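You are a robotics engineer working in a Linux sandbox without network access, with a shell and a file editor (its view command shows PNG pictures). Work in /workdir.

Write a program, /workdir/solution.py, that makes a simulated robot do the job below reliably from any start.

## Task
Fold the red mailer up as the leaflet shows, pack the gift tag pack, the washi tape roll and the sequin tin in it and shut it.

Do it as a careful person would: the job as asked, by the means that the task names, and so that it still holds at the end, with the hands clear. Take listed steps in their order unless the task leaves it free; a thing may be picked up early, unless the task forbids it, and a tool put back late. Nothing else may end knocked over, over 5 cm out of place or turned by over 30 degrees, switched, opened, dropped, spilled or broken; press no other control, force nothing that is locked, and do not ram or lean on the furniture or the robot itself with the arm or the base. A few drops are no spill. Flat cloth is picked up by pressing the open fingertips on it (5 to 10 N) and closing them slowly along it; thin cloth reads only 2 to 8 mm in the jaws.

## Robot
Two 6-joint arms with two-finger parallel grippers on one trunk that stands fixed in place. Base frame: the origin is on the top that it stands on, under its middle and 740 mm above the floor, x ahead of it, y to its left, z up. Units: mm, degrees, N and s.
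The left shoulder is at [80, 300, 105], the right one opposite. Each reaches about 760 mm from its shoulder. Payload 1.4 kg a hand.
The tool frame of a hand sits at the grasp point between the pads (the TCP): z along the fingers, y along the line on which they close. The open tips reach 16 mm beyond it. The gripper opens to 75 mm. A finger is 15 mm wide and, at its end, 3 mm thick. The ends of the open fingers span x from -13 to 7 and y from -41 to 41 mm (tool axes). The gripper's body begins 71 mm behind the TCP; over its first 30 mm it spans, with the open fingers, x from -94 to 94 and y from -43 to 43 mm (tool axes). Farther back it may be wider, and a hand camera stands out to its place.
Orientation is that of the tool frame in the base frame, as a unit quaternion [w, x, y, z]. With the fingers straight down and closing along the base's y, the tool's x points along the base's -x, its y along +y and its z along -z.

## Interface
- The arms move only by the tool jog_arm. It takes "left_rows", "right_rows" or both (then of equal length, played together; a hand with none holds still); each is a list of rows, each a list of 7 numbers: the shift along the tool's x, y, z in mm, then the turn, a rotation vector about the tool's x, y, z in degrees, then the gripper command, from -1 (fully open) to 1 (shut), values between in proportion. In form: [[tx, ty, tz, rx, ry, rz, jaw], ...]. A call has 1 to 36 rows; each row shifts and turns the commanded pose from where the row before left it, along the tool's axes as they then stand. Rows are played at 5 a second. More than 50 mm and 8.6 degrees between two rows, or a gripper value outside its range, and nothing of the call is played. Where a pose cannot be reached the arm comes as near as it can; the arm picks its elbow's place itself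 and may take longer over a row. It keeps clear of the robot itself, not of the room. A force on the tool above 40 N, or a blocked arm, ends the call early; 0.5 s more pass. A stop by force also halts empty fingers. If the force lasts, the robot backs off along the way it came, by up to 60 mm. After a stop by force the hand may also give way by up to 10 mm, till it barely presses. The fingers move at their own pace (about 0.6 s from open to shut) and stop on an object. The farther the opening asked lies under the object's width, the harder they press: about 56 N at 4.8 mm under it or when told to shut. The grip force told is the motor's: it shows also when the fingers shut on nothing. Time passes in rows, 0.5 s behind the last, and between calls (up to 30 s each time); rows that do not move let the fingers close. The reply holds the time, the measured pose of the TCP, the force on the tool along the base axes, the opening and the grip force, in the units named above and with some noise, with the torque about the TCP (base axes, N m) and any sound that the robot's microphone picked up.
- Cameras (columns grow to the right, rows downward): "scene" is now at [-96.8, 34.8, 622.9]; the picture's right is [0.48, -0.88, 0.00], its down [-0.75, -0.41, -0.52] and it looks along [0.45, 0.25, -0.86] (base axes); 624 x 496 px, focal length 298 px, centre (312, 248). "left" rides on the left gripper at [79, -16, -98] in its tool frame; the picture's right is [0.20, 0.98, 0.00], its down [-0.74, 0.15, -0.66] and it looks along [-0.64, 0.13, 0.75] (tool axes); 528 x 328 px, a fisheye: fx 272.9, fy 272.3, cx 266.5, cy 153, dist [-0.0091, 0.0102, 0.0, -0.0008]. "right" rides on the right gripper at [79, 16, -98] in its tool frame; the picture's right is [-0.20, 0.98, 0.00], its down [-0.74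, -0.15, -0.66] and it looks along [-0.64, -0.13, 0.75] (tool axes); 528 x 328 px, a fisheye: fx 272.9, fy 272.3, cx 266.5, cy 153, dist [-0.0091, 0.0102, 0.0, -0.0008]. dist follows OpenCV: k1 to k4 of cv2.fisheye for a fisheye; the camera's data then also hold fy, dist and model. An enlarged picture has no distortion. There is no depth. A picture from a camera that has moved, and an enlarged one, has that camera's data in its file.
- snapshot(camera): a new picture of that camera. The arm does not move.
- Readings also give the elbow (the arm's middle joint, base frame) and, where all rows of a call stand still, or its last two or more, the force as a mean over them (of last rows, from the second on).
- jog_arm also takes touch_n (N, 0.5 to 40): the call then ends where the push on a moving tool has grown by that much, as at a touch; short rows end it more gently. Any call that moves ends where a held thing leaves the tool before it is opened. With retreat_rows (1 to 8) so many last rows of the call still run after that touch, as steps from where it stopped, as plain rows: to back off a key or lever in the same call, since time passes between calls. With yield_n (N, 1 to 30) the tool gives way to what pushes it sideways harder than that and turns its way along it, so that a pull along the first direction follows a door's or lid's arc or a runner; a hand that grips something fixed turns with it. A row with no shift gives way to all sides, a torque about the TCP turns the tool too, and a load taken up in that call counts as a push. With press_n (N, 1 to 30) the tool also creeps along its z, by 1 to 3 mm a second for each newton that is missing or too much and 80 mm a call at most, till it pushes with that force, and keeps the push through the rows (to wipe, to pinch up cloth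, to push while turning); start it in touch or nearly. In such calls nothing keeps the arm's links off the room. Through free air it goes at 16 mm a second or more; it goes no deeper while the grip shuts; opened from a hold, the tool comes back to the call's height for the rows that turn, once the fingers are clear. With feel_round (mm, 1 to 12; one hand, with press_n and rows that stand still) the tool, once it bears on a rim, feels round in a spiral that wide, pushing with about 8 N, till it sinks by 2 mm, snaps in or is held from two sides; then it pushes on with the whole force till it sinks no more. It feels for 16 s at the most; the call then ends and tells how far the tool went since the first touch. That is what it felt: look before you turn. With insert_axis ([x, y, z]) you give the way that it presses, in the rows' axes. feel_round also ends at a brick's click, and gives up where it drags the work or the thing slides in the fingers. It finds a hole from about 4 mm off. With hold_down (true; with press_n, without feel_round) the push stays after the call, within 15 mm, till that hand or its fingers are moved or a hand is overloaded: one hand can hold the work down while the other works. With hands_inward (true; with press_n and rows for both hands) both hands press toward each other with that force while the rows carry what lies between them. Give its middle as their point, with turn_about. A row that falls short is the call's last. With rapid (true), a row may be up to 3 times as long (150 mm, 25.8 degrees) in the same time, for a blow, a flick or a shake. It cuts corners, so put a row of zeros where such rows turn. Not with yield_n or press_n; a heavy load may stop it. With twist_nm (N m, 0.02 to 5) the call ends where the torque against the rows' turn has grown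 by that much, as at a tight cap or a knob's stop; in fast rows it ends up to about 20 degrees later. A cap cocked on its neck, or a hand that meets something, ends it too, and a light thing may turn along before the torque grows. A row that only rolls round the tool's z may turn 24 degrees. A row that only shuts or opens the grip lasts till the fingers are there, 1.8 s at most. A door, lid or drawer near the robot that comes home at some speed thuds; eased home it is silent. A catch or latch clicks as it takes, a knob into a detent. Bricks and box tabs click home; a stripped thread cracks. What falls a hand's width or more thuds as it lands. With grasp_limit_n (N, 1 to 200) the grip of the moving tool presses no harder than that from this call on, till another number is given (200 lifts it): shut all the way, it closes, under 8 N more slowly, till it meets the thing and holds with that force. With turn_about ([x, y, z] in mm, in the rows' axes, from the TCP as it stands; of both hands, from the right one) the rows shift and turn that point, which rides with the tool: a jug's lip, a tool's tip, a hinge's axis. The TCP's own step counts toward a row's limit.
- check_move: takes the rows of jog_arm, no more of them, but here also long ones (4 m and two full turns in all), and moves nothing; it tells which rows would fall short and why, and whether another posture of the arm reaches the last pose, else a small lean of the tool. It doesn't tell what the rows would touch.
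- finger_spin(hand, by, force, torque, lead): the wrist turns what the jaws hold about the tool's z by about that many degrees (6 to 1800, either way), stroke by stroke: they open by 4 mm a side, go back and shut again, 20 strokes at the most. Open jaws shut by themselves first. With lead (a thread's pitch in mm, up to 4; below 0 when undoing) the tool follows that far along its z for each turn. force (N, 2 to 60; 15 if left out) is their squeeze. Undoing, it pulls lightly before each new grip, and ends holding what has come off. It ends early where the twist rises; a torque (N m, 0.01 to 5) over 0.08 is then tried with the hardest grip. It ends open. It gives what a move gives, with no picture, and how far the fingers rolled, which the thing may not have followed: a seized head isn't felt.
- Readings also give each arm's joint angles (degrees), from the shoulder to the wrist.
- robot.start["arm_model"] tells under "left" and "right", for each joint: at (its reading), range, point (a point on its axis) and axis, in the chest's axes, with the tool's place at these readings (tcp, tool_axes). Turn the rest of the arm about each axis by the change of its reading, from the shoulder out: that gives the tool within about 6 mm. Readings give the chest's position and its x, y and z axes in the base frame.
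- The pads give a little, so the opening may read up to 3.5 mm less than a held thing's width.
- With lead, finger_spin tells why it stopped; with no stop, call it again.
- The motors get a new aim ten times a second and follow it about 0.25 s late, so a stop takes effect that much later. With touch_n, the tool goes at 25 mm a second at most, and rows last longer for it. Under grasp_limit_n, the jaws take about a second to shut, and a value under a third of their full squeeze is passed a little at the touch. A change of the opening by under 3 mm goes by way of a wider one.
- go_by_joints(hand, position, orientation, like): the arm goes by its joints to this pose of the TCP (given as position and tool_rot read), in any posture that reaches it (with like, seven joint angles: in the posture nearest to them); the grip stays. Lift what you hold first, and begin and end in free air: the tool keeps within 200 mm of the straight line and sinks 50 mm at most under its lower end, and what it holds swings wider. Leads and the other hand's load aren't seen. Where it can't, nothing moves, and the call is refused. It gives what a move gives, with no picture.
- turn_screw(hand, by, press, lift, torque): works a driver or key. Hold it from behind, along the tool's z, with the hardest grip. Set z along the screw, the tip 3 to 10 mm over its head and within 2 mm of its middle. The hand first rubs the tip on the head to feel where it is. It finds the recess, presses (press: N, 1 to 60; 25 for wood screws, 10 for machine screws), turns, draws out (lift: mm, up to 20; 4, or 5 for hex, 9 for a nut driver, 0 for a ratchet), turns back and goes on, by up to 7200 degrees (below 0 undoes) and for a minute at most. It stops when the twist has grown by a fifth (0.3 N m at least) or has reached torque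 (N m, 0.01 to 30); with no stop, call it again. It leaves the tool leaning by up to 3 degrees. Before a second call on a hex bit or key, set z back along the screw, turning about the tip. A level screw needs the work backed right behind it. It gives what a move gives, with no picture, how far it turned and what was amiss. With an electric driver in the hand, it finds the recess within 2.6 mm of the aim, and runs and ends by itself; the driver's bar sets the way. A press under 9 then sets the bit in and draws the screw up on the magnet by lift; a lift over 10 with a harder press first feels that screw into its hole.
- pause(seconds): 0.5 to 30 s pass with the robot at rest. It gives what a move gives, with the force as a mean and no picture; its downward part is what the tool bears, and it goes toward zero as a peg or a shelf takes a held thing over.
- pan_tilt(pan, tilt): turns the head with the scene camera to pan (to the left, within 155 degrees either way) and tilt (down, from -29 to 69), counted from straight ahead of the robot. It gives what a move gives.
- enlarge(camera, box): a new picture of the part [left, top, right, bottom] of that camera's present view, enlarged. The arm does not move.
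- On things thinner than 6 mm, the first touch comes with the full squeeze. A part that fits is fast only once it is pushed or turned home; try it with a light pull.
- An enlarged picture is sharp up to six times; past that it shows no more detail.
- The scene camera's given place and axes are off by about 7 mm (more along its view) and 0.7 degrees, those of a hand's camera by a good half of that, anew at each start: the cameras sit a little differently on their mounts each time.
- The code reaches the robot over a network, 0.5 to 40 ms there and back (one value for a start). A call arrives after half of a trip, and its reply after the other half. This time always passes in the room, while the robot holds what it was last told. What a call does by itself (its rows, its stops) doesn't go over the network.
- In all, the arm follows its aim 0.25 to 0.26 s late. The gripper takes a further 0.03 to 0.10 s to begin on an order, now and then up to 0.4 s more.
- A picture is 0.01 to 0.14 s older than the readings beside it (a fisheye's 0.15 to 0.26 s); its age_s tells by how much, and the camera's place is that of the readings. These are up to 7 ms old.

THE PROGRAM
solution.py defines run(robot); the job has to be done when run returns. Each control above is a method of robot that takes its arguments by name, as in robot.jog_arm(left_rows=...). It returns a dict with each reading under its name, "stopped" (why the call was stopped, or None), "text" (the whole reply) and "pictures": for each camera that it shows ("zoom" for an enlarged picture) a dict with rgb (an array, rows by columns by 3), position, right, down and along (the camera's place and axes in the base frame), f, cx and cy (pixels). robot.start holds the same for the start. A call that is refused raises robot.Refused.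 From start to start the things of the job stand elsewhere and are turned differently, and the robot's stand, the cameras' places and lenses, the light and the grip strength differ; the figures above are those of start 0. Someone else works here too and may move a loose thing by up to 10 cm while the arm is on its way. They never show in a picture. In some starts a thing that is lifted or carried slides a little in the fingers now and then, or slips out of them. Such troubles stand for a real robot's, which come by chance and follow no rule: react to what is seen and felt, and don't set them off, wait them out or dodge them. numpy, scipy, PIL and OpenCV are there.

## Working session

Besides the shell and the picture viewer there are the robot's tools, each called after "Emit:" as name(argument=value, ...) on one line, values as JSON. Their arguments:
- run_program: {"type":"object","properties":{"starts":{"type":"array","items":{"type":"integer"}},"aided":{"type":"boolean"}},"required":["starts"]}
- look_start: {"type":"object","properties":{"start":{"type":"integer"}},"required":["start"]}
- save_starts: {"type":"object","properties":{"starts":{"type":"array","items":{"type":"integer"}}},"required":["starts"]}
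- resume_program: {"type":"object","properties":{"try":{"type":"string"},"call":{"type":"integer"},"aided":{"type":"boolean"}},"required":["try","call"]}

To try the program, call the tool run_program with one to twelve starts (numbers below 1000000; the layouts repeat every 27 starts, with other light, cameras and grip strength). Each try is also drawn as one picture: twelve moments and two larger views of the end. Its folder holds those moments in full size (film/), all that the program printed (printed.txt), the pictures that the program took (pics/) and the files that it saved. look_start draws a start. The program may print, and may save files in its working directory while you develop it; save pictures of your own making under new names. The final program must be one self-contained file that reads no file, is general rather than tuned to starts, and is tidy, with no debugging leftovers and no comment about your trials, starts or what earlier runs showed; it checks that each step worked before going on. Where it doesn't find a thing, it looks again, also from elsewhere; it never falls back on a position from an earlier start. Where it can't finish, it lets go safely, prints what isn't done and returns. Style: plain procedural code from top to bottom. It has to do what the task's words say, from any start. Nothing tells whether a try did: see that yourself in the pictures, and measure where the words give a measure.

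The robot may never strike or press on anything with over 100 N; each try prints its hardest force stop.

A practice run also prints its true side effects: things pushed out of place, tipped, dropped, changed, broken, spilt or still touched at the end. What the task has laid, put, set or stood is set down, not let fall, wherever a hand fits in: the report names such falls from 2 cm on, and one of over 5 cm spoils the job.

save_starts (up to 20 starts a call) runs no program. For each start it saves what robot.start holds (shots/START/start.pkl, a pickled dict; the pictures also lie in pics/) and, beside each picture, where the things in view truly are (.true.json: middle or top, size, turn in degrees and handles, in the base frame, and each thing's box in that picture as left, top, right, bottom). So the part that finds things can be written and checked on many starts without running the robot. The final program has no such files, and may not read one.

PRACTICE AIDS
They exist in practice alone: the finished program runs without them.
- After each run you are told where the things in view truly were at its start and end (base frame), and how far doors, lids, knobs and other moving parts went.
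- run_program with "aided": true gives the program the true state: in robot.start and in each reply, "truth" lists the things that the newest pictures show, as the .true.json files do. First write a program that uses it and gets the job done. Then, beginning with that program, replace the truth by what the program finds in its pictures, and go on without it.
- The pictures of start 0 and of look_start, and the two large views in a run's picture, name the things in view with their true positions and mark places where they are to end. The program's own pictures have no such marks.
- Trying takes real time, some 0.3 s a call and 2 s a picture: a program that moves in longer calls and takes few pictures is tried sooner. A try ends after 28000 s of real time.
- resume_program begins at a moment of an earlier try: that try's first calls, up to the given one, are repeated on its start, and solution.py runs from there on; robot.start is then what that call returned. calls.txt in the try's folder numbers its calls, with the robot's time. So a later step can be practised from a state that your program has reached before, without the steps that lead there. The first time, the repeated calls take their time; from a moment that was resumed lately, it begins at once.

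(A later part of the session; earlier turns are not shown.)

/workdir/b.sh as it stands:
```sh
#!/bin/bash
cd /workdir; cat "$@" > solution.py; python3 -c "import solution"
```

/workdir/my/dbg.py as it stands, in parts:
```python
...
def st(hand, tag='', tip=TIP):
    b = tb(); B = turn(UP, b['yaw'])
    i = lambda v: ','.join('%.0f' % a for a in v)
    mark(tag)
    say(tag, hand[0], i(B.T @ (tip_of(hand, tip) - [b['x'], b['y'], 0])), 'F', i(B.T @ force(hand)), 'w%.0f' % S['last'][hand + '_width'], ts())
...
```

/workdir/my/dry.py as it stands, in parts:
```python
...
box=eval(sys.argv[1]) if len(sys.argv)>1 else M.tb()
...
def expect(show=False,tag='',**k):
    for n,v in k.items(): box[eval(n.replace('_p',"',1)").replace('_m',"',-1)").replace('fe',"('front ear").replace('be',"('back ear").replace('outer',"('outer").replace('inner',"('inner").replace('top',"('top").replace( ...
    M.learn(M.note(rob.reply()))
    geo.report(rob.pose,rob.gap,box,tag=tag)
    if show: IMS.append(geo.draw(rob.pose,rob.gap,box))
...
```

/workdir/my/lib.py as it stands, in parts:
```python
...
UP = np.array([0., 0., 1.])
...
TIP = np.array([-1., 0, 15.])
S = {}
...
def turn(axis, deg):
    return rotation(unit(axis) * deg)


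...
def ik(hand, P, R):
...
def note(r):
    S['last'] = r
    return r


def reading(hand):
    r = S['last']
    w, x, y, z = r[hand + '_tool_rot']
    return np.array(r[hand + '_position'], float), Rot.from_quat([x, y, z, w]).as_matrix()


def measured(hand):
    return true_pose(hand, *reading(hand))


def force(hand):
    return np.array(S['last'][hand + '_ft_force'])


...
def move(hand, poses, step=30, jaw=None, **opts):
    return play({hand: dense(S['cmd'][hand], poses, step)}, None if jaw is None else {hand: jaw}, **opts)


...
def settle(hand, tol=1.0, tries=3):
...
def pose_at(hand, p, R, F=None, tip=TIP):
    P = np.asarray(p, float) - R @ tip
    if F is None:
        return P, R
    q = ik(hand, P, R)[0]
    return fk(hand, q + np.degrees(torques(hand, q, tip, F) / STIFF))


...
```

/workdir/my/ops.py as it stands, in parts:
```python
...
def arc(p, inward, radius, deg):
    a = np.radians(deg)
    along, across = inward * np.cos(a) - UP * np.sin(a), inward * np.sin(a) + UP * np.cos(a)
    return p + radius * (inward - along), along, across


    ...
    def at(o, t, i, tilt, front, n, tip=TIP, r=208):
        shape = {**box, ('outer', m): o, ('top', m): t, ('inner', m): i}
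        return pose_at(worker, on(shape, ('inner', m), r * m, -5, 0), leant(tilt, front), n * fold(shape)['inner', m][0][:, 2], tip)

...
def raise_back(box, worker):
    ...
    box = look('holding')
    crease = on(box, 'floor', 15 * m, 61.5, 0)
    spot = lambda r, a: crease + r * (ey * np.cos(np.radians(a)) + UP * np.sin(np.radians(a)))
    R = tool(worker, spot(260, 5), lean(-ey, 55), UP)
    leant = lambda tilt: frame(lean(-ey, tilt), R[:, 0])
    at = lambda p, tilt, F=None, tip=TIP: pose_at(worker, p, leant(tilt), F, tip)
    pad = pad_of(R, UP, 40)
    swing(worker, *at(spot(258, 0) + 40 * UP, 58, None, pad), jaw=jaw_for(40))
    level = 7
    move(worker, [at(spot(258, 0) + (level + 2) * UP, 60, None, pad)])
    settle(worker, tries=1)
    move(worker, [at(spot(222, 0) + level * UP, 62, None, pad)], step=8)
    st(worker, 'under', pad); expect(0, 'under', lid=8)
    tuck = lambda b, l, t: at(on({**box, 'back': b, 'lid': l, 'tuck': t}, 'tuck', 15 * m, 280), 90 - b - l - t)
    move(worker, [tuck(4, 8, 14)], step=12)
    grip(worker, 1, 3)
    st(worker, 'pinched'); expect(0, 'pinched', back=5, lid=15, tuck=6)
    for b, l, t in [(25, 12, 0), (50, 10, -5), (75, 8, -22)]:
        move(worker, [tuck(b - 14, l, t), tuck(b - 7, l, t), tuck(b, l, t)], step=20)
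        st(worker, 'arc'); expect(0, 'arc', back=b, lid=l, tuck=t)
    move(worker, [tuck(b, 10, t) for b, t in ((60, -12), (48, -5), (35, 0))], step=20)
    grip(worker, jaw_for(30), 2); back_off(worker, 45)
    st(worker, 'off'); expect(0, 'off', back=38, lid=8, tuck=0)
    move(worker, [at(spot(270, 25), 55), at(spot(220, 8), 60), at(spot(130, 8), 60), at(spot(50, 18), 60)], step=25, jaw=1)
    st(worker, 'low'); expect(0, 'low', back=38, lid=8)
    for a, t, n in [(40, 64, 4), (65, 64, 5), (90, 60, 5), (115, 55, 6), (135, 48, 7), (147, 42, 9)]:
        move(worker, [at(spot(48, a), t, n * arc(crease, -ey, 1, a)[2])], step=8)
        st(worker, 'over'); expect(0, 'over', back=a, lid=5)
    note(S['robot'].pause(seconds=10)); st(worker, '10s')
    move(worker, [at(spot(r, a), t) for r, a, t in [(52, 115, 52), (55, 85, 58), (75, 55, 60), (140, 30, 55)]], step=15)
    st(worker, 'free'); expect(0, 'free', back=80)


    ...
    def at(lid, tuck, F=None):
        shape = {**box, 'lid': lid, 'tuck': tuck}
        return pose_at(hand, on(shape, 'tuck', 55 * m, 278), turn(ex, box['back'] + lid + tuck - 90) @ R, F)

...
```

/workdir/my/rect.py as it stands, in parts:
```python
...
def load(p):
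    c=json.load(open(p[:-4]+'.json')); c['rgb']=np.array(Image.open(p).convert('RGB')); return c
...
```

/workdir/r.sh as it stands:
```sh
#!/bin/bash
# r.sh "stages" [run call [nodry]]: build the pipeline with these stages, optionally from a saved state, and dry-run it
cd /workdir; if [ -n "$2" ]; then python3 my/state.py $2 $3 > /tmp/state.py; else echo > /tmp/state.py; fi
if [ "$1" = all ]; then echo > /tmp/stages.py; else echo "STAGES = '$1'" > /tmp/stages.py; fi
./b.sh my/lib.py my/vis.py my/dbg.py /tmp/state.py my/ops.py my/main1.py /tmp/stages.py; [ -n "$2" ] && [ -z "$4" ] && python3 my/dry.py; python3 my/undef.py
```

View /workdir/runs/066_start1/film.png

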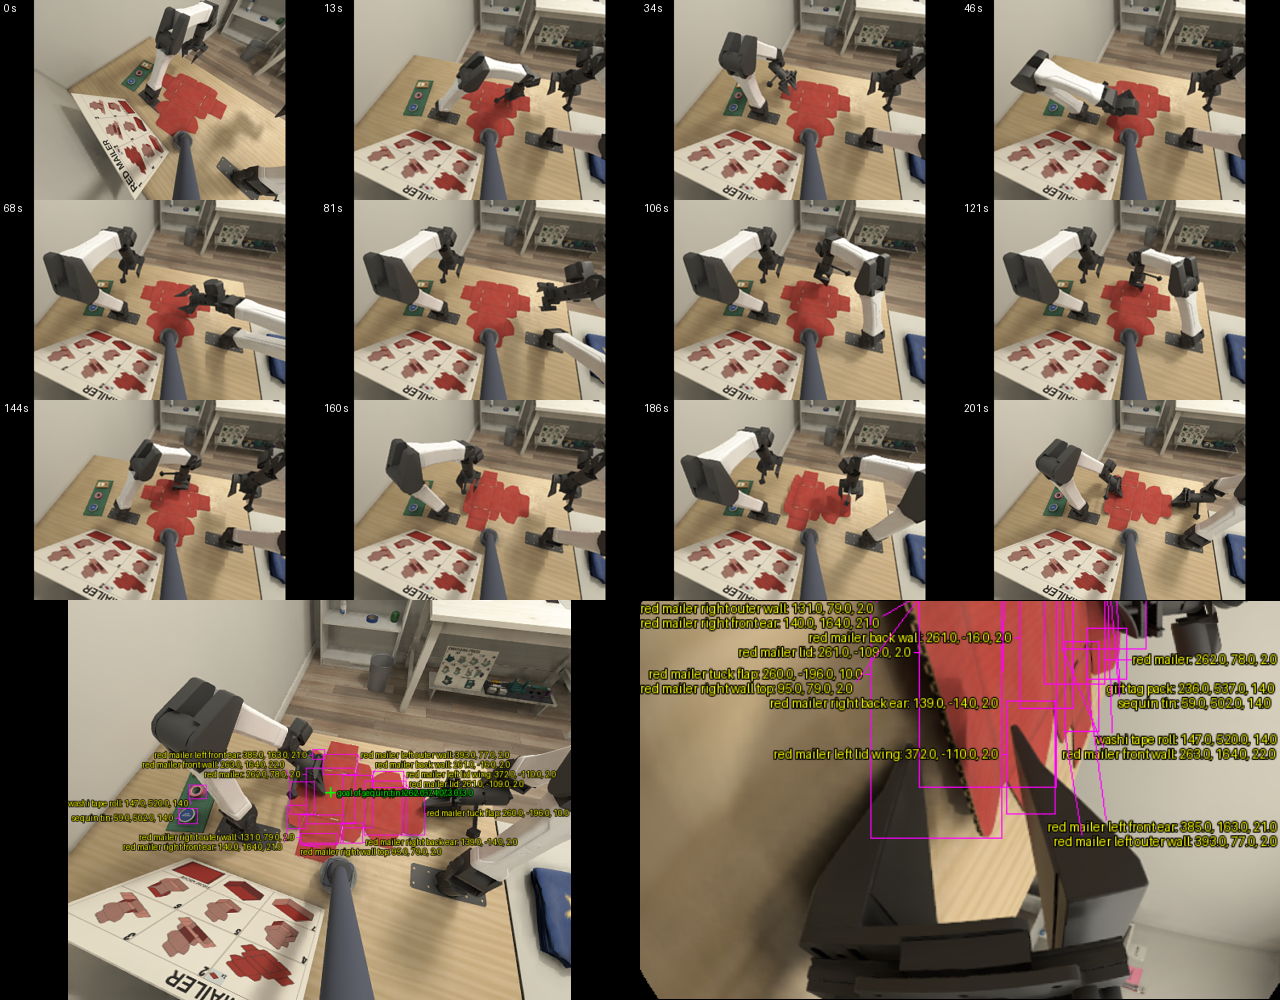

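```bash
cd /workdir; cat > my/lg.py <<'E'
import sys,glob,pickle
exec(open('/workdir/my/lib.py').read())
np.set_printoptions(precision=0,suppress=True,linewidth=200)
d=glob.glob(f'/workdir/runs/{sys.argv[1]}*')[0]; L=pickle.load(open(d+'/log.pkl','rb')); h=sys.argv[2]
err=[e['S']['error'] for e in L if 'S' in e][-1]; S['error']=err
for e in eval('L['+sys.argv[3]+']'):
    S['last']=e['r']; P,R=measured(h); w=e['r'][h+'_width']
    print('%.1f'%e['clock'],e.get('tags',''),'tip',P+R@TIP,'pads',P+R@(TIP+[0,w/2,0]),P+R@(TIP-[0,w/2,0]),'z',np.array(R[:,2]*100),'F',force(h),'w',w,'q',ik(h,*reading(h))[0])
E
python3 my/lg.py 066_start1 right -6:
```

```text
193.7  tip [ 290. -299.  114.] pads [ 290. -262.  114.] [ 290. -336.  114.] z [ 25.   0. -97.] F [ 2.  0. -0.] w 74.6 q [ -2. -12. 114.  67.   2.   2.]
195.2 ['hold', 'holding'] tip [ 290. -299.  114.] pads [ 290. -262.  114.] [ 290. -336.  114.] z [ 25.   0. -97.] F [ 2.  0. -0.] w 74.6 q [ -2. -12. 114.  67.   2.   2.]
197.7  tip [ 279. -229.   52.] pads [ 279. -218.   69.] [ 279. -239.   35.] z [  1.  84. -54.] F [ 0.  0. -0.] w 39.6 q [-19.  19. 119.  71.  55. -28.]
198.6  tip [ 276. -228.   23.] pads [ 276. -218.   41.] [ 275. -237.    6.] z [  0.  87. -50.] F [0. 0. 2.] w 39.6 q [-20.  25. 121.  67.  57. -30.]
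199.6  tip [ 276. -228.   23.] pads [ 276. -218.   41.] [ 276. -238.    6.] z [  0.  87. -50.] F [0. 2. 1.] w 39.6 q [-20.  25. 122.  67.  57. -30.]
200.9 ['setback'] tip [ 280. -218.   24.] pads [ 280. -208.   41.] [ 279. -227.    7.] z [  2.  87. -49.] F [-0. -1.  0.] w 39.6 q [-18.  24. 123.  63.  59. -26.]
```

```bash
cd /workdir; python3 - <<'E'
s=open('my/ops.py').read()
s=s.replace("    level = 7\n","    level = np.clip(58 * np.sin(np.radians(box['tuck'])) - 5, 9, 18)\n")
s=s.replace("""    move(worker, [at(spot(258, 0) + (level + 2) * UP, 60, None, pad)])
    settle(worker, tries=1)
    move(worker, [at(spot(222, 0) + level * UP, 62, None, pad)], step=8)
""","""    move(worker, [at(spot(258, 0) + level * UP, 60, None, pad)])
    settle(worker, tries=1)
    st(worker, 'level', pad)
    move(worker, [at(spot(222, 0) + (level + 2) * UP, 62, None, pad)], step=8)
""")
open('my/ops.py','w').write(s)
E
./r.sh "back_up side1 side2 pack" 065_start1 90 x
```

```text
(no output)
```

Emit:
resume_program(try="065_start1", call=90, aided=true)

```text
start 1: the program ran to its end; ended at 217 s after 36 calls; force stops 1, the hardest at 40 N; side effects: parcel is still touched; parcel front is still touched; parcel lid is still touched; picture: runs/067_start1/film.png
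truly, at the start (base frame, mm): red mailer middle [278.0, 143.0, 2.0], turned 99.0 degrees; gift tag pack middle [236.0, 537.0, 14.0], turned -76.0 degrees; red mailer inside top [274.0, 142.0, 3.0], turned 99.0 degrees; washi tape roll middle [147.0, 520.0, 14.0], turned -79.0 degrees; sequin tin middle [59.0, 502.0, 14.0], turned -79.0 degrees; red mailer right front ear middle [350.0, 279.0, 2.0], turned to -0.0 degrees (shut 90.0, open 0.0); red mailer front wall middle [371.0, 158.0, 2.0], turned to 0.0 degrees (shut 90.0, open 0.0); red mailer right outer wall middle [257.0, 272.0, 2.0], turned to 0.0 degrees (shut 90.0, open 0.0); red mailer right wall top middle [251.0, 308.0, 2.0], turned to 0.0 degrees (shut 90.0, open 0.0); red mailer right inner wall middle [246.0, 343.0, 2.0], turned to 0.0 degrees (shut 90.0, open 0.0); red mailer right back ear middle [167.0, 249.0, 2.0], turned to 0.0 degrees (shut 90.0, open 0.0); red mailer left inner wall middle [311.0, -56.0, 2.0], turned to 0.0 degrees (shut 90.0, open 0.0); red mailer left front ear middle [389.0, 37.0, 2.0], turned to -0.0 degrees (shut 90.0, open 0.0); red mailer back wall middle [185.0, 128.0, 2.0], turned to -0.0 degrees (shut 90.0, open 0.0); red mailer left wall top middle [305.0, -22.0, 2.0], turned to 0.0 degrees (shut 90.0, open 0.0); red mailer left outer wall middle [299.0, 14.0, 2.0], turned to 0.0 degrees (shut 90.0, open 0.0)
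truly, at the end (base frame, mm): red mailer middle [261.0, 82.0, 3.0], turned -175.0 degrees; gift tag pack middle [236.0, 537.0, 14.0], turned -76.0 degrees; red mailer inside top [261.0, 78.0, 5.0], turned -175.0 degrees; washi tape roll middle [147.0, 520.0, 14.0], turned -79.0 degrees; sequin tin middle [59.0, 502.0, 14.0], turned -79.0 degrees; red mailer lid middle [275.0, -75.0, 84.0], turned to 2.2 degrees (shut 90.0, open 0.0); red mailer front wall middle [253.0, 169.0, 21.0], turned to 38.1 degrees (shut 90.0, open 0.0); red mailer back wall middle [269.0, -5.0, 25.0], turned to 37.0 degrees (shut 90.0, open 0.0); red mailer left lid wing middle [386.0, -65.0, 85.0], turned to 1.0 degrees (shut 90.0, open 0.0); red mailer left back ear middle [391.0, 8.0, 24.0], turned to 0.2 degrees (shut 90.0, open 0.0); red mailer right outer wall middle [130.0, 70.0, 3.0], turned to 0.5 degrees (shut 90.0, open 0.0); red mailer right front ear middle [131.0, 157.0, 20.0], turned to 0.0 degrees (shut 90.0, open 0.0); red mailer tuck flap middle [281.0, -142.0, 142.0], turned to 2.1 degrees (shut 90.0, open 0.0); red mailer left outer wall middle [391.0, 94.0, 3.0], turned to 0.3 degrees (shut 90.0, open 0.0); red mailer left front ear middle [375.0, 179.0, 20.0], turned to 0.1 degrees (shut 90.0, open 0.0); red mailer right lid wing middle [165.0, -86.0, 85.0], turned to 0.5 degrees (shut 90.0, open 0.0)
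truly, parts that move: red mailer right front ear turns from 90 (shut) to 0 (open) degrees: -0 at the start, -0 to -0 on the way, 0 at the end; red mailer front wall turns from 90 (shut) to 0 (open) degrees: 0 at the start, 0 to 48.7 on the way, 38.1 at the end; red mailer right outer wall turns from 90 (shut) to 0 (open) degrees: 0 at the start, 0 to 0.5 on the way, 0.5 at the end; red mailer right wall top turns from 90 (shut) to 0 (open) degrees: 0 at the start, 0 to 0 on the way, -0 at the end; red mailer right inner wall turns from 90 (shut) to 0 (open) degrees: 0 at the start, 0 to 0 on the way, 0 at the end; red mailer right back ear turns from 90 (shut) to 0 (open) degrees: 0 at the start, 0 to 0.5 on the way, 0.5 at the end; red mailer left inner wall turns from 90 (shut) to 0 (open) degrees: 0 at the start, 0 to 0 on the way, 0 at the end; red mailer left front ear turns from 90 (shut) to 0 (open) degrees: -0 at the start, -0 to 0.1 on the way, 0.1 at the end
SETBACK stopped in row 16 (left hand): the force on the tool passed its limit at 40 N (the readings are from after the stop); the commanded pose is now the measured one
```

```bash
cd /workdir; d=$(ls -d runs/* | tail -1); cat $d/lines.txt | cut -c1-130
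```

```text
flip slack 8.04352893550795 [ 0.1  0.  -1. ]
abut r -25,312,4 F 0,5,6 w75 (265,91,180) F49
anchored r -25,242,6 F -1,-3,24 w75 (265,91,180) F49
 r -25,316,3 F -1,-3,24 w75 (265,91,180) F49
squeezed r -25,243,6 F -1,1,24 w61 (265,85,180) F48
9.2
flip r -25,242,6 F -1,5,24 w59 (265,85,180) F48 T13
flip r -24,239,5 F -1,4,23 w58 (265,85,180) F48 T28
flip r -23,239,3 F 0,5,19 w56 (265,85,180) F48 T43
flipped r -22,240,42 F 1,-0,-1 w75 (265,86,180) F48 T15
LOOK flipped (265,86,180) F48 T15
hold l 8,-20,3 F -1,-8,21 w0 (265,82,180) F39 T15
LOOK holding (265,82,180) F39 T15
level r -14,319,7 F 0,-1,1 w40 (265,82,180) F39 T15
under r -15,285,7 F -2,2,-0 w40 (265,82,180) F39 T15
pinched r -12,274,39 F 0,-1,0 w2 (265,82,180) F39 B4 L4 T18
arc r -11,249,108 F 2,3,-2 w2 (265,81,180) F38 B20 L10 T8
arc r -10,194,173 F 6,2,-3 w2 (265,81,180) F38 B44 L11
arc r -9,120,210 F 4,4,-1 w2 (265,80,180) F38 B70 L9 T-16
off r -12,253,175 F 2,-1,-1 w30 (265,79,180) F37 B26
STOP stopped in row 16 (left hand): the force on the tool passed its limit at 40 N (the readings are from after the stop); the com
LOOK setback (265,84,185) F38 B37
```

```bash
cd /workdir; python3 - <<'E'
s=open('my/ops.py').read()
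a=s.index("    move(worker, [at(spot(270, 25), 55)"); b=s.index("    note(S['robot'].pause(seconds=10)); st(worker, '10s')")
s=s[:a]+'''    flat = lambda r, a, tilt, aside: pose_at(worker, spot(r, a), turn(UP, m * aside) @ leant(tilt))
    move(worker, [flat(280, 20, 62, 5), flat(265, 12, 66, 10), flat(215, 13, 70, 15)], step=25, jaw=1)
    st(worker, 'low'); expect(0, 'low', back=25, lid=0)
    move(worker, [flat(205, 35, 78, 20), flat(195, 54, 80, 20)], step=20)
    st(worker, 'lifted'); expect(0, 'lifted', back=54)
    move(worker, [flat(140, 54, 80, 20)], step=15)
    st(worker, 'down'); expect(0, 'down', back=54)
    move(worker, [flat(90, 52, 76, 18), flat(54, 50, 70, 12)], step=15)
    st(worker, 'down'); expect(0, 'down', back=52)
    for a, t, n in [(70, 64, 5), (90, 60, 5), (115, 55, 6), (135, 48, 7), (147, 42, 9)]:
        move(worker, [at(spot(48, a), t, n * arc(crease, -ey, 1, a)[2])], step=8)
        st(worker, 'over'); expect(0, 'over', back=a, lid=5)
'''+s[b:]
open('my/ops.py','w').write(s)
E
./r.sh "back_up" 065_start1 90 | grep -A12 '^off' | cut -c1-400| sed 's/l q=.*| r q/r q/'
```

```text
off | r q=[  1  -3 104  78  45   2] sl=10 |  | self r.cam-upper 88
low | r q=[-15   6 144  30  70   0] sl=18 |  | self r.cam-upper 51
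lifted | r q=[  9 -24 159 -25  60  73] sl=16 | fing+1/lid 7, fing+1/tuck -1, fing-1/lid 5, fing-1/tuck -1 | self l.cam-upper 102
down | r q=[ 18  -8 165 -51  51  77] sl=10 | fing+1/lid -1, fing-1/lid -1 | self l.cam-upper 102
down | r q=[ 28  11 155 -47  46  68] sl=20 | fing+1/back -1, fing+1/lid 2, fing-1/back 0, fing-1/lid 7, body/lid 5 | self l.fing-r.fing 87
over | r q=[ 30  12 139 -17  51  53] sl=36 | fing+1/back -1, fing+1/lid 7, fing-1/back -1, fing-1/lid 12 | self l.fing-r.fing 72
over | r q=[ 33  12 135 -10  46  53] sl=40 | fing+1/back -1, fing+1/lid 9, fing-1/back -1 | self l.fing-r.fing 58
over | r q=[ 38  14 129  -4  40  53] sl=46 | fing+1/back -1, fing-1/back -1 | self l.fing-r.fing 39
over | r q=[ 41  16 122   5  34  53] sl=53 | fing+1/back -1, fing-1/back -0 | self l.fing-r.fing 23
over | l q=[-17   3 141  21 -41 -23] sl=34 | fing+1/front 8, fing+1/lid 11, fing+1/wing-1 11, fing-1/lid -1, fing-1/wing-1 2, rack/front -0, rack/lid -1, rack/front ear-1 10, rack/wing-1 2, body/front 0, body/lid -1, body/tuck 6, body/front ear-1 10, body/wing-1 2, motor/lid -1, motor/tuck -1, cam/lid -1, cam/tuck 1, cam/wing+1 -1, stalk/lid -1, stalk/tuck -1, stalk/wing+1 7, wrist/tuck -0, m5/tuc
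free | r q=[ 13   1 132  29  53  21] sl=35 |  | self l.cam-upper 102
astride | r q=[  0 -15 114  65   0   0] sl=23 |  | self r.cam-upper 74
gripped | r q=[  0 -15 114  65   0   0] sl=23 |  | self r.cam-upper 74
```

```bash
cd /workdir; ./r.sh "back_up side1 side2 pack" 065_start1 90 | grep '!!\|Error\|calls\|UNRE' | cut -c1-200
```

```text
!! line flip:704<back_up:1193 right fing-1 z=-8
!! line flip:720<back_up:1193 right fing+1 z=-13
!! line roll_side:850<make_side:1164<side1:1203 self l.body-r.body 7
!! ['play', 'swing', 'reach', 'hold_wall'] right sweeps ('wing', 1) 8 row 11
!! ['play', 'swing', 'reach', 'hold_wall'] right sweeps ('top', 1) 11 row 16
!! line roll_side:850<make_side:1164<side2:1204 self l.body-r.body 7
!! line swing:200<reach:642<pick:948 self l.cam-upper 7
calls 211 rows 1235
```

Emit:
resume_program(try="065_start1", call=90, aided=true)

```text
start 1: the program ran to its end; ended at 656 s after 285 calls; force stops 0; side effects: none; picture: runs/068_start1/film.png
truly, at the start (base frame, mm): red mailer middle [278.0, 143.0, 2.0], turned 99.0 degrees; gift tag pack middle [236.0, 537.0, 14.0], turned -76.0 degrees; red mailer inside top [274.0, 142.0, 3.0], turned 99.0 degrees; washi tape roll middle [147.0, 520.0, 14.0], turned -79.0 degrees; sequin tin middle [59.0, 502.0, 14.0], turned -79.0 degrees; red mailer right front ear middle [350.0, 279.0, 2.0], turned to -0.0 degrees (shut 90.0, open 0.0); red mailer front wall middle [371.0, 158.0, 2.0], turned to 0.0 degrees (shut 90.0, open 0.0); red mailer right outer wall middle [257.0, 272.0, 2.0], turned to 0.0 degrees (shut 90.0, open 0.0); red mailer right wall top middle [251.0, 308.0, 2.0], turned to 0.0 degrees (shut 90.0, open 0.0); red mailer right inner wall middle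 [246.0, 343.0, 2.0], turned to 0.0 degrees (shut 90.0, open 0.0); red mailer right back ear middle [167.0, 249.0, 2.0], turned to 0.0 degrees (shut 90.0, open 0.0); red mailer left inner wall middle [311.0, -56.0, 2.0], turned to 0.0 degrees (shut 90.0, open 0.0); red mailer left front ear middle [389.0, 37.0, 2.0], turned to -0.0 degrees (shut 90.0, open 0.0); red mailer back wall middle [185.0, 128.0, 2.0], turned to -0.0 degrees (shut 90.0, open 0.0); red mailer left wall top middle [305.0, -22.0, 2.0], turned to 0.0 degrees (shut 90.0, open 0.0); red mailer left outer wall middle [299.0, 14.0, 2.0], turned to 0.0 degrees (shut 90.0, open 0.0)
truly, at the end (base frame, mm): red mailer middle [275.0, -11.0, 2.0], turned -90.0 degrees; gift tag pack middle [273.0, 38.0, 11.0], turned 173.0 degrees; red mailer inside top [279.0, -11.0, 3.0], turned -90.0 degrees; washi tape roll middle [211.0, 516.0, 14.0], turned -79.0 degrees; sequin tin middle [243.0, -41.0, 11.0], turned -138.0 degrees; red mailer right lid wing middle [333.0, -123.0, 127.0], turned to 0.5 degrees (shut 90.0, open 0.0); red mailer left lid wing middle [335.0, 100.0, 127.0], turned to -0.4 degrees (shut 90.0, open 0.0); red mailer right wall top middle [274.0, -106.0, 67.0], turned to 82.8 degrees (shut 90.0, open 0.0); red mailer right outer wall middle [274.0, -110.0, 34.0], turned to 89.6 degrees (shut 90.0, open 0.0); red mailer left wall top middle [275.0, 84.0, 67.0], turned to 82.0 degrees (shut 90.0, open 0.0); red mailer right inner wall middle [274.0, -102.0, 35.0], turned to 96.6 degrees (shut 90.0, open 0.0); red mailer left outer wall middle [275.0, 88.0, 34.0], turned to 89.6 degrees (shut 90.0, open 0.0); red mailer left back ear middle [309.0, 84.0, 32.0], turned to 89.6 degrees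 (shut 90.0, open 0.0); red mailer left inner wall middle [275.0, 80.0, 35.0], turned to 97.3 degrees (shut 90.0, open 0.0); small kit board middle [147.0, 520.0, 3.0], turned -79.0 degrees; red mailer lid middle [334.0, -11.0, 126.0], turned to 0.1 degrees (shut 90.0, open 0.0)
truly, parts that move: red mailer right front ear turns from 90 (shut) to 0 (open) degrees: -0 at the start, -0 to 166.6 on the way, 89.6 at the end; red mailer front wall turns from 90 (shut) to 0 (open) degrees: 0 at the start, 0 to 90.9 on the way, 90 at the end; red mailer right outer wall turns from 90 (shut) to 0 (open) degrees: 0 at the start, 0 to 90.6 on the way, 89.6 at the end; red mailer right wall top turns from 90 (shut) to 0 (open) degrees: 0 at the start, 0 to 93.8 on the way, 82.8 at the end; red mailer right inner wall turns from 90 (shut) to 0 (open) degrees: 0 at the start, 0 to 103.8 on the way, 96.6 at the end; red mailer right back ear turns from 90 (shut) to 0 (open) degrees: 0 at the start, -15.3 to 150.2 on the way, 89.6 at the end; red mailer left inner wall turns from 90 (shut) to 0 (open) degrees: 0 at the start, 0 to 110.7 on the way, 97.3 at the end; red mailer left front ear turns from 90 (shut) to 0 (open) degrees: -0 at the start, -0 to 166.1 on the way, 89.6 at the end
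```

```bash
cd /workdir; d=$(ls -d runs/* | tail -1); tail -n +18 $d/lines.txt | cut -c1-130
```

```text
arc r -11,194,174 F 3,4,-1 w2 (266,79,181) F38 B43 L11
arc r -10,119,212 F 3,4,2 w2 (266,79,181) F38 B71 L9 T-18
off r -11,255,175 F 0,-0,-1 w30 (266,78,181) F37 B26
low r -13,271,44 F -0,3,-0 w0 (266,78,181) F37 B26
lifted r -13,177,153 F -0,2,-1 w0 (266,78,181) F37 B51 L4
down r -16,144,113 F 1,1,1 w0 (266,78,181) F37 B52 L4
down r -15,98,42 F 2,3,-2 w0 (266,78,181) F37 B51
over r -19,78,44 F 3,5,-3 w0 (266,78,181) F37 B71
over r -19,60,47 F 1,4,-2 w0 (266,78,181) F37 B94
over r -19,41,41 F 1,5,0 w0 (266,78,181) F37 B121
over r -19,32,34 F 2,10,6 w0 (266,78,181) F37 B136 L-3 be+-3 be--3
over r -19,30,30 F 1,12,10 w0 (266,78,181) F37 B141 L-8 be+-12 be--12
10s r -19,29,30 F 2,11,11 w0 (266,78,181) F37 B142 L-9 be+-15 be--15
free r -12,181,62 F -1,-1,-2 w0 (266,78,181) F37 B82
LOOK back (265,78,181) F38 B82 T-3
astride l 25,-85,15 F -1,-0,0 w75 (265,78,181) F38 B82 T-3
closing l 24,-77,23 F -0,0,10 w17 (265,75,182) F65 B80 T-3
gripped l 26,-60,40 F -0,-1,1 w2 (265,84,181) F82 B78 T-3 tilt6
carried l 25,-61,41 F 1,3,1 w2 (276,59,227) F82 B77 T-3 tilt7
left l 24,-100,75 F -1,-0,-2 w75 (282,53,227) F49 B75 T-3
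LOOK turning (282,53,227) F49 B75 T-3
astride l -24,-77,24 F -0,0,1 w75 (282,53,227) F49 B75 T-3
closing l -25,-65,28 F 0,-0,3 w2 (285,49,226) F85 B74 T-3
gripped l -25,-63,38 F 0,-1,2 w2 (281,53,226) F83 B74 T-3 tilt4
carried l -24,-62,41 F -0,1,2 w2 (269,2,270) F84 B74 T-3 tilt6
left l -25,-95,69 F -1,0,-1 w75 (280,1,270) F49 B74 T-3
LOOK bench (280,1,270) F49 B74 T-3
astride l -33,-85,21 F 1,1,0 w75 (280,1,270) F49 B74 T-3
held l -39,-65,24 F 1,-0,17 w2 (272,4,270) F83 B74 T-3
LOOK held (272,4,270) F83 B74 T-3
by r 141,-82,25 F 1,2,0 w0 (272,4,270) F82 B74 T-3
ear r 125,-34,31 F 1,-2,-0 w0 (272,4,270) F82 B74 T-3 fe+53
ear r 92,-27,31 F 2,-3,0 w0 (272,4,270) F82 B74 T-3 fe+102
ear r 61,-53,25 F 0,3,0 w0 (272,4,270) F82 B74 T-3 fe+166
5s r 61,-53,25 F 1,2,1 w0 (272,4,270) F82 B74 T-3 fe+167
free r 168,-19,55 F -1,-1,-1 w0 (272,4,270) F82 B74 T-3 fe+98
LOOK ear (272,4,270) F82 B74 T-3 fe+98
by r 141,85,18 F -0,-2,-0 w0 (272,4,270) F82 B74 T-3 fe+98
ear r 121,33,35 F 2,4,-0 w0 (272,4,270) F82 B74 T-3 fe+98 be+62
ear r 88,27,40 F 1,2,-0 w0 (272,4,270) F82 B72 T-3 fe+98 be+105
ear r 59,49,37 F 1,-3,2 w0 (272,4,270) F82 B65 T-3 fe+98 be+150
5s r 59,50,37 F 1,-2,0 w0 (272,4,270) F82 B64 T-3 fe+98 be+150
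free r 164,7,65 F -1,0,-2 w0 (272,4,270) F82 B66 T-3 fe+98 be+88
LOOK ears (272,4,270) F82 B66 T-3 fe+98 be+88
behind r 89,108,43 F 6,2,2 w0 (274,6,271) F82 B66 T-3 fe+98 be+88
square r 82,69,34 F 3,7,1 w0 (271,5,269) F83 B92 T-3 fe+98 be+88
free r 147,88,47 F -1,-0,1 w0 (271,5,269) F83 B82 T-3 fe+98 be+88
LOOK squared (271,5,269) F83 B82 T-3 fe+98 be+88
tilted r 252,1,14 F 1,1,0 w0 (271,6,269) F84 B82 T-3 fe+98 be+88 t-4 tilt8
under r 208,2,14 F 0,-0,-1 w0 (271,6,269) F84 B82 T-3 fe+98 be+88 t-4 tilt8
flat r 207,2,14 F 2,1,-1 w0 (271,5,269) F91 B81 T-3 fe+98 be+88 o+10 t+6 i+5
roll r 173,-5,76 F 0,-0,-2 w0 (271,5,269) F91 B81 T-3 fe+98 be+88 o+41 t+7 i+6
roll r 93,-8,105 F 2,-0,-2 w0 (271,5,269) F91 B81 T-3 fe+98 be+91 o+91 t+7 i+5
roll r 64,-8,77 F 2,-2,2 w0 (271,5,269) F91 B82 T-3 fe+98 be+94 o+91 t+70 i+15
open r 56,-6,76 F -2,1,2 w58 (271,5,269) F91 B83 T-3 fe+98 be+88 o+84 t+83 i+10
comb r 44,-7,59 F 1,0,4 w58 (271,5,269) F91 B84 T-3 fe+98 be+100 o+91 t+79 i+28
comb r 51,-4,43 F -1,2,3 w50 (271,5,269) F91 B84 T-3 fe+98 be+94 o+91 t+88 i+37
comb r 62,-4,32 F -1,0,4 w40 (271,5,269) F91 B85 T-3 fe+94 be+89 o+89 t+94 i+50
squeeze r 93,-3,38 F 1,1,2 w9 (271,5,269) F90 B86 T-3
HEARD click, click
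drag r 94,0,23 F 1,-1,7 w10 (271,5,269) F90 B86 T-3
click, click
done r 93,-41,87 F 2,-0,-1 w36 (271,5,269) F90 B86 T-3
LOOK bench (271,6,269) F84 B86 T-3
astride r 35,-65,21 F 0,-1,1 w75 (271,6,269) F84 B86 T-3
held r 40,-59,19 F -2,-0,17 w2 (269,-5,270) F84 B86 T-3
LOOK held (269,-5,270) F84 B86 T-3
by l -142,-83,26 F -0,0,1 w0 (269,-5,270) F84 B86 T-3
ear l -126,-36,32 F -2,-2,-0 w0 (270,-5,269) F84 B86 T-3 fe-50
ear l -92,-28,33 F -1,-2,-1 w0 (270,-5,269) F84 B86 T-3 fe-100
ear l -62,-53,27 F 0,1,-0 w0 (270,-5,270) F84 B86 T-3 fe-166
5s l -62,-53,27 F -0,3,1 w0 (270,-5,270) F84 B86 T-3 fe-166
free l -170,-20,55 F 1,-1,-0 w0 (270,-5,270) F84 B86 T-3 fe-97
LOOK ear (270,-5,270) F84 B86 T-3 fe-97
by l -142,82,25 F -1,-0,0 w0 (270,-5,270) F84 B86 T-3 fe-97
ear l -123,23,28 F -1,2,-1 w0 (270,-5,270) F84 B86 T-3 fe-97 be-61
ear l -87,17,33 F -3,2,-1 w0 (270,-5,270) F84 B86 T-3 fe-97 be-104
ear l -57,42,36 F -2,-2,1 w0 (270,-5,270) F84 B86 T-3 fe-97 be-157
5s l -57,43,36 F -1,-1,-0 w0 (270,-5,270) F84 B86 T-3 fe-97 be-157
free l -163,-4,54 F 2,1,-0 w0 (270,-5,270) F84 B86 T-3 fe-97 be-92
LOOK ears (270,-5,270) F84 B86 T-3 fe-97 be-92
behind l -78,104,40 F -0,0,1 w0 (270,-5,270) F84 B86 T-3 fe-97 be-92
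square l -80,66,34 F -1,7,-2 w0 (268,-4,270) F84 B91 T-3 fe-97 be-92
free l -146,84,45 F 1,-2,1 w0 (268,-4,270) F84 B91 T-3 fe-97 be-92
LOOK squared (268,-4,270) F84 B91 T-3 fe-97 be-92
tilted l -249,-11,13 F 0,-1,-1 w0 (271,-5,269) F84 B91 T-3 fe-97 be-92 tilt8
under l -209,-6,15 F -1,1,0 w0 (271,-5,269) F84 B91 T-3 fe-97 be-92 tilt8
flat l -208,-4,14 F -2,1,-1 w0 (274,-4,270) F90 B91 T-3 fe-97 be-92 o-10 t-6 i-5
roll l -175,-12,78 F -0,-0,-1 w0 (274,-4,270) F90 B91 T-3 fe-97 be-92 o-40 t-8 i-6
roll l -93,-15,106 F -1,-0,-2 w0 (274,-4,270) F90 B91 T-3 fe-97 be-92 o-90 t-6 i-5
roll l -62,-15,78 F -2,-0,1 w0 (274,-4,270) F90 B91 T-3 fe-97 be-92 o-90 t-70 i-12
open l -59,-14,78 F 1,0,2 w58 (274,-4,270) F90 B91 T-3 fe-97 be-92 o-83 t-83 i-9
comb l -45,-14,58 F -1,0,2 w58 (274,-4,270) F90 B91 T-3 fe-97 be-92 o-90 t-98 i-8
comb l -49,-12,45 F 1,-1,4 w50 (274,-4,270) F90 B91 T-3 fe-97 be-92 o-90 t-99 i-24
comb l -59,-11,35 F 0,-0,3 w40 (274,-4,270) F90 B91 T-3 fe-95 be-92 o-90 t-99 i-40
squeeze l -89,-10,39 F -4,0,3 w17 (274,-4,270) F90 B91 T-3
drag l -90,-7,33 F -3,-2,14 w19 (274,-4,270) F90 B91 T-3
None
squeeze l -95,-9,32 F -3,-4,16 w8 (274,-5,269) F90 B91 T-3
HEARD click, click
drag l -95,-8,25 F -1,-2,8 w9 (274,-5,269) F90 B91 T-3
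None
squeeze l -95,-8,25 F -2,-1,10 w8 (274,-5,269) F90 B91 T-3
drag l -95,-7,25 F -3,-3,10 w9 (274,-5,269) F90 B91 T-3
None
done l -94,-50,86 F -1,-0,-1 w36 (274,-5,269) F90 B91 T-3
LOOK erected (277,-7,269) F90 B91 T-3
down [237.8 538.8  12.1] [-1.  -2.5  9.7]
gripped [238.2 538.5  12.6] 49.0 16.4
LOOK picked (277,-7,269) F90 B91
low l -21,-4,28 F -0,-0,1 w49 (277,-7,269) F90 B91
down l -21,-4,9 F -1,-1,6 w49 (277,-7,269) F90 B91
before l 23,-6,19 F 0,-0,0 w0 (278,-9,270) F90 B91
nudged l -22,-4,15 F 3,1,-0 w0 (278,-9,270) F90 B91
LOOK placed (278,-9,270) F90 B91
gift tag pack [-50.  -2.  11.] 0
STOP None ["row 4 (row 4: the arm would meet the robot's body; short by 6.0 mm and 0.0 degrees)"]
down [150.7 523.3  12.1] [-0.3 -0.7  4.5]
gripped [147.5 518.9  14.9] 0.0 0.1
LOOK picked (278,-9,270) F90 B91
low l 11,24,24 F -3,-1,-0 w0 (278,-9,270) F90 B91
down l 14,26,9 F 1,-1,3 w0 (278,-9,270) F90 B91
LOOK placed (279,-9,270) F90 B91
washi tape roll [-527.  -64.   14.] 0
down [ 61.2 502.5  10.4] [ 0.  -0.6  9.7]
gripped [ 61.  501.5  10.6] 48.5 17.2
LOOK picked (279,-9,270) F90 B91
low l 27,-27,23 F -1,-1,-1 w48 (279,-9,270) F90 B91
down l 30,-26,7 F 1,-0,5 w48 (279,-9,270) F90 B91
LOOK placed (279,-9,270) F90 B91
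sequin tin [ 30. -32.  11.] 0
LOOK packed (279,-9,270) F90 B91
```

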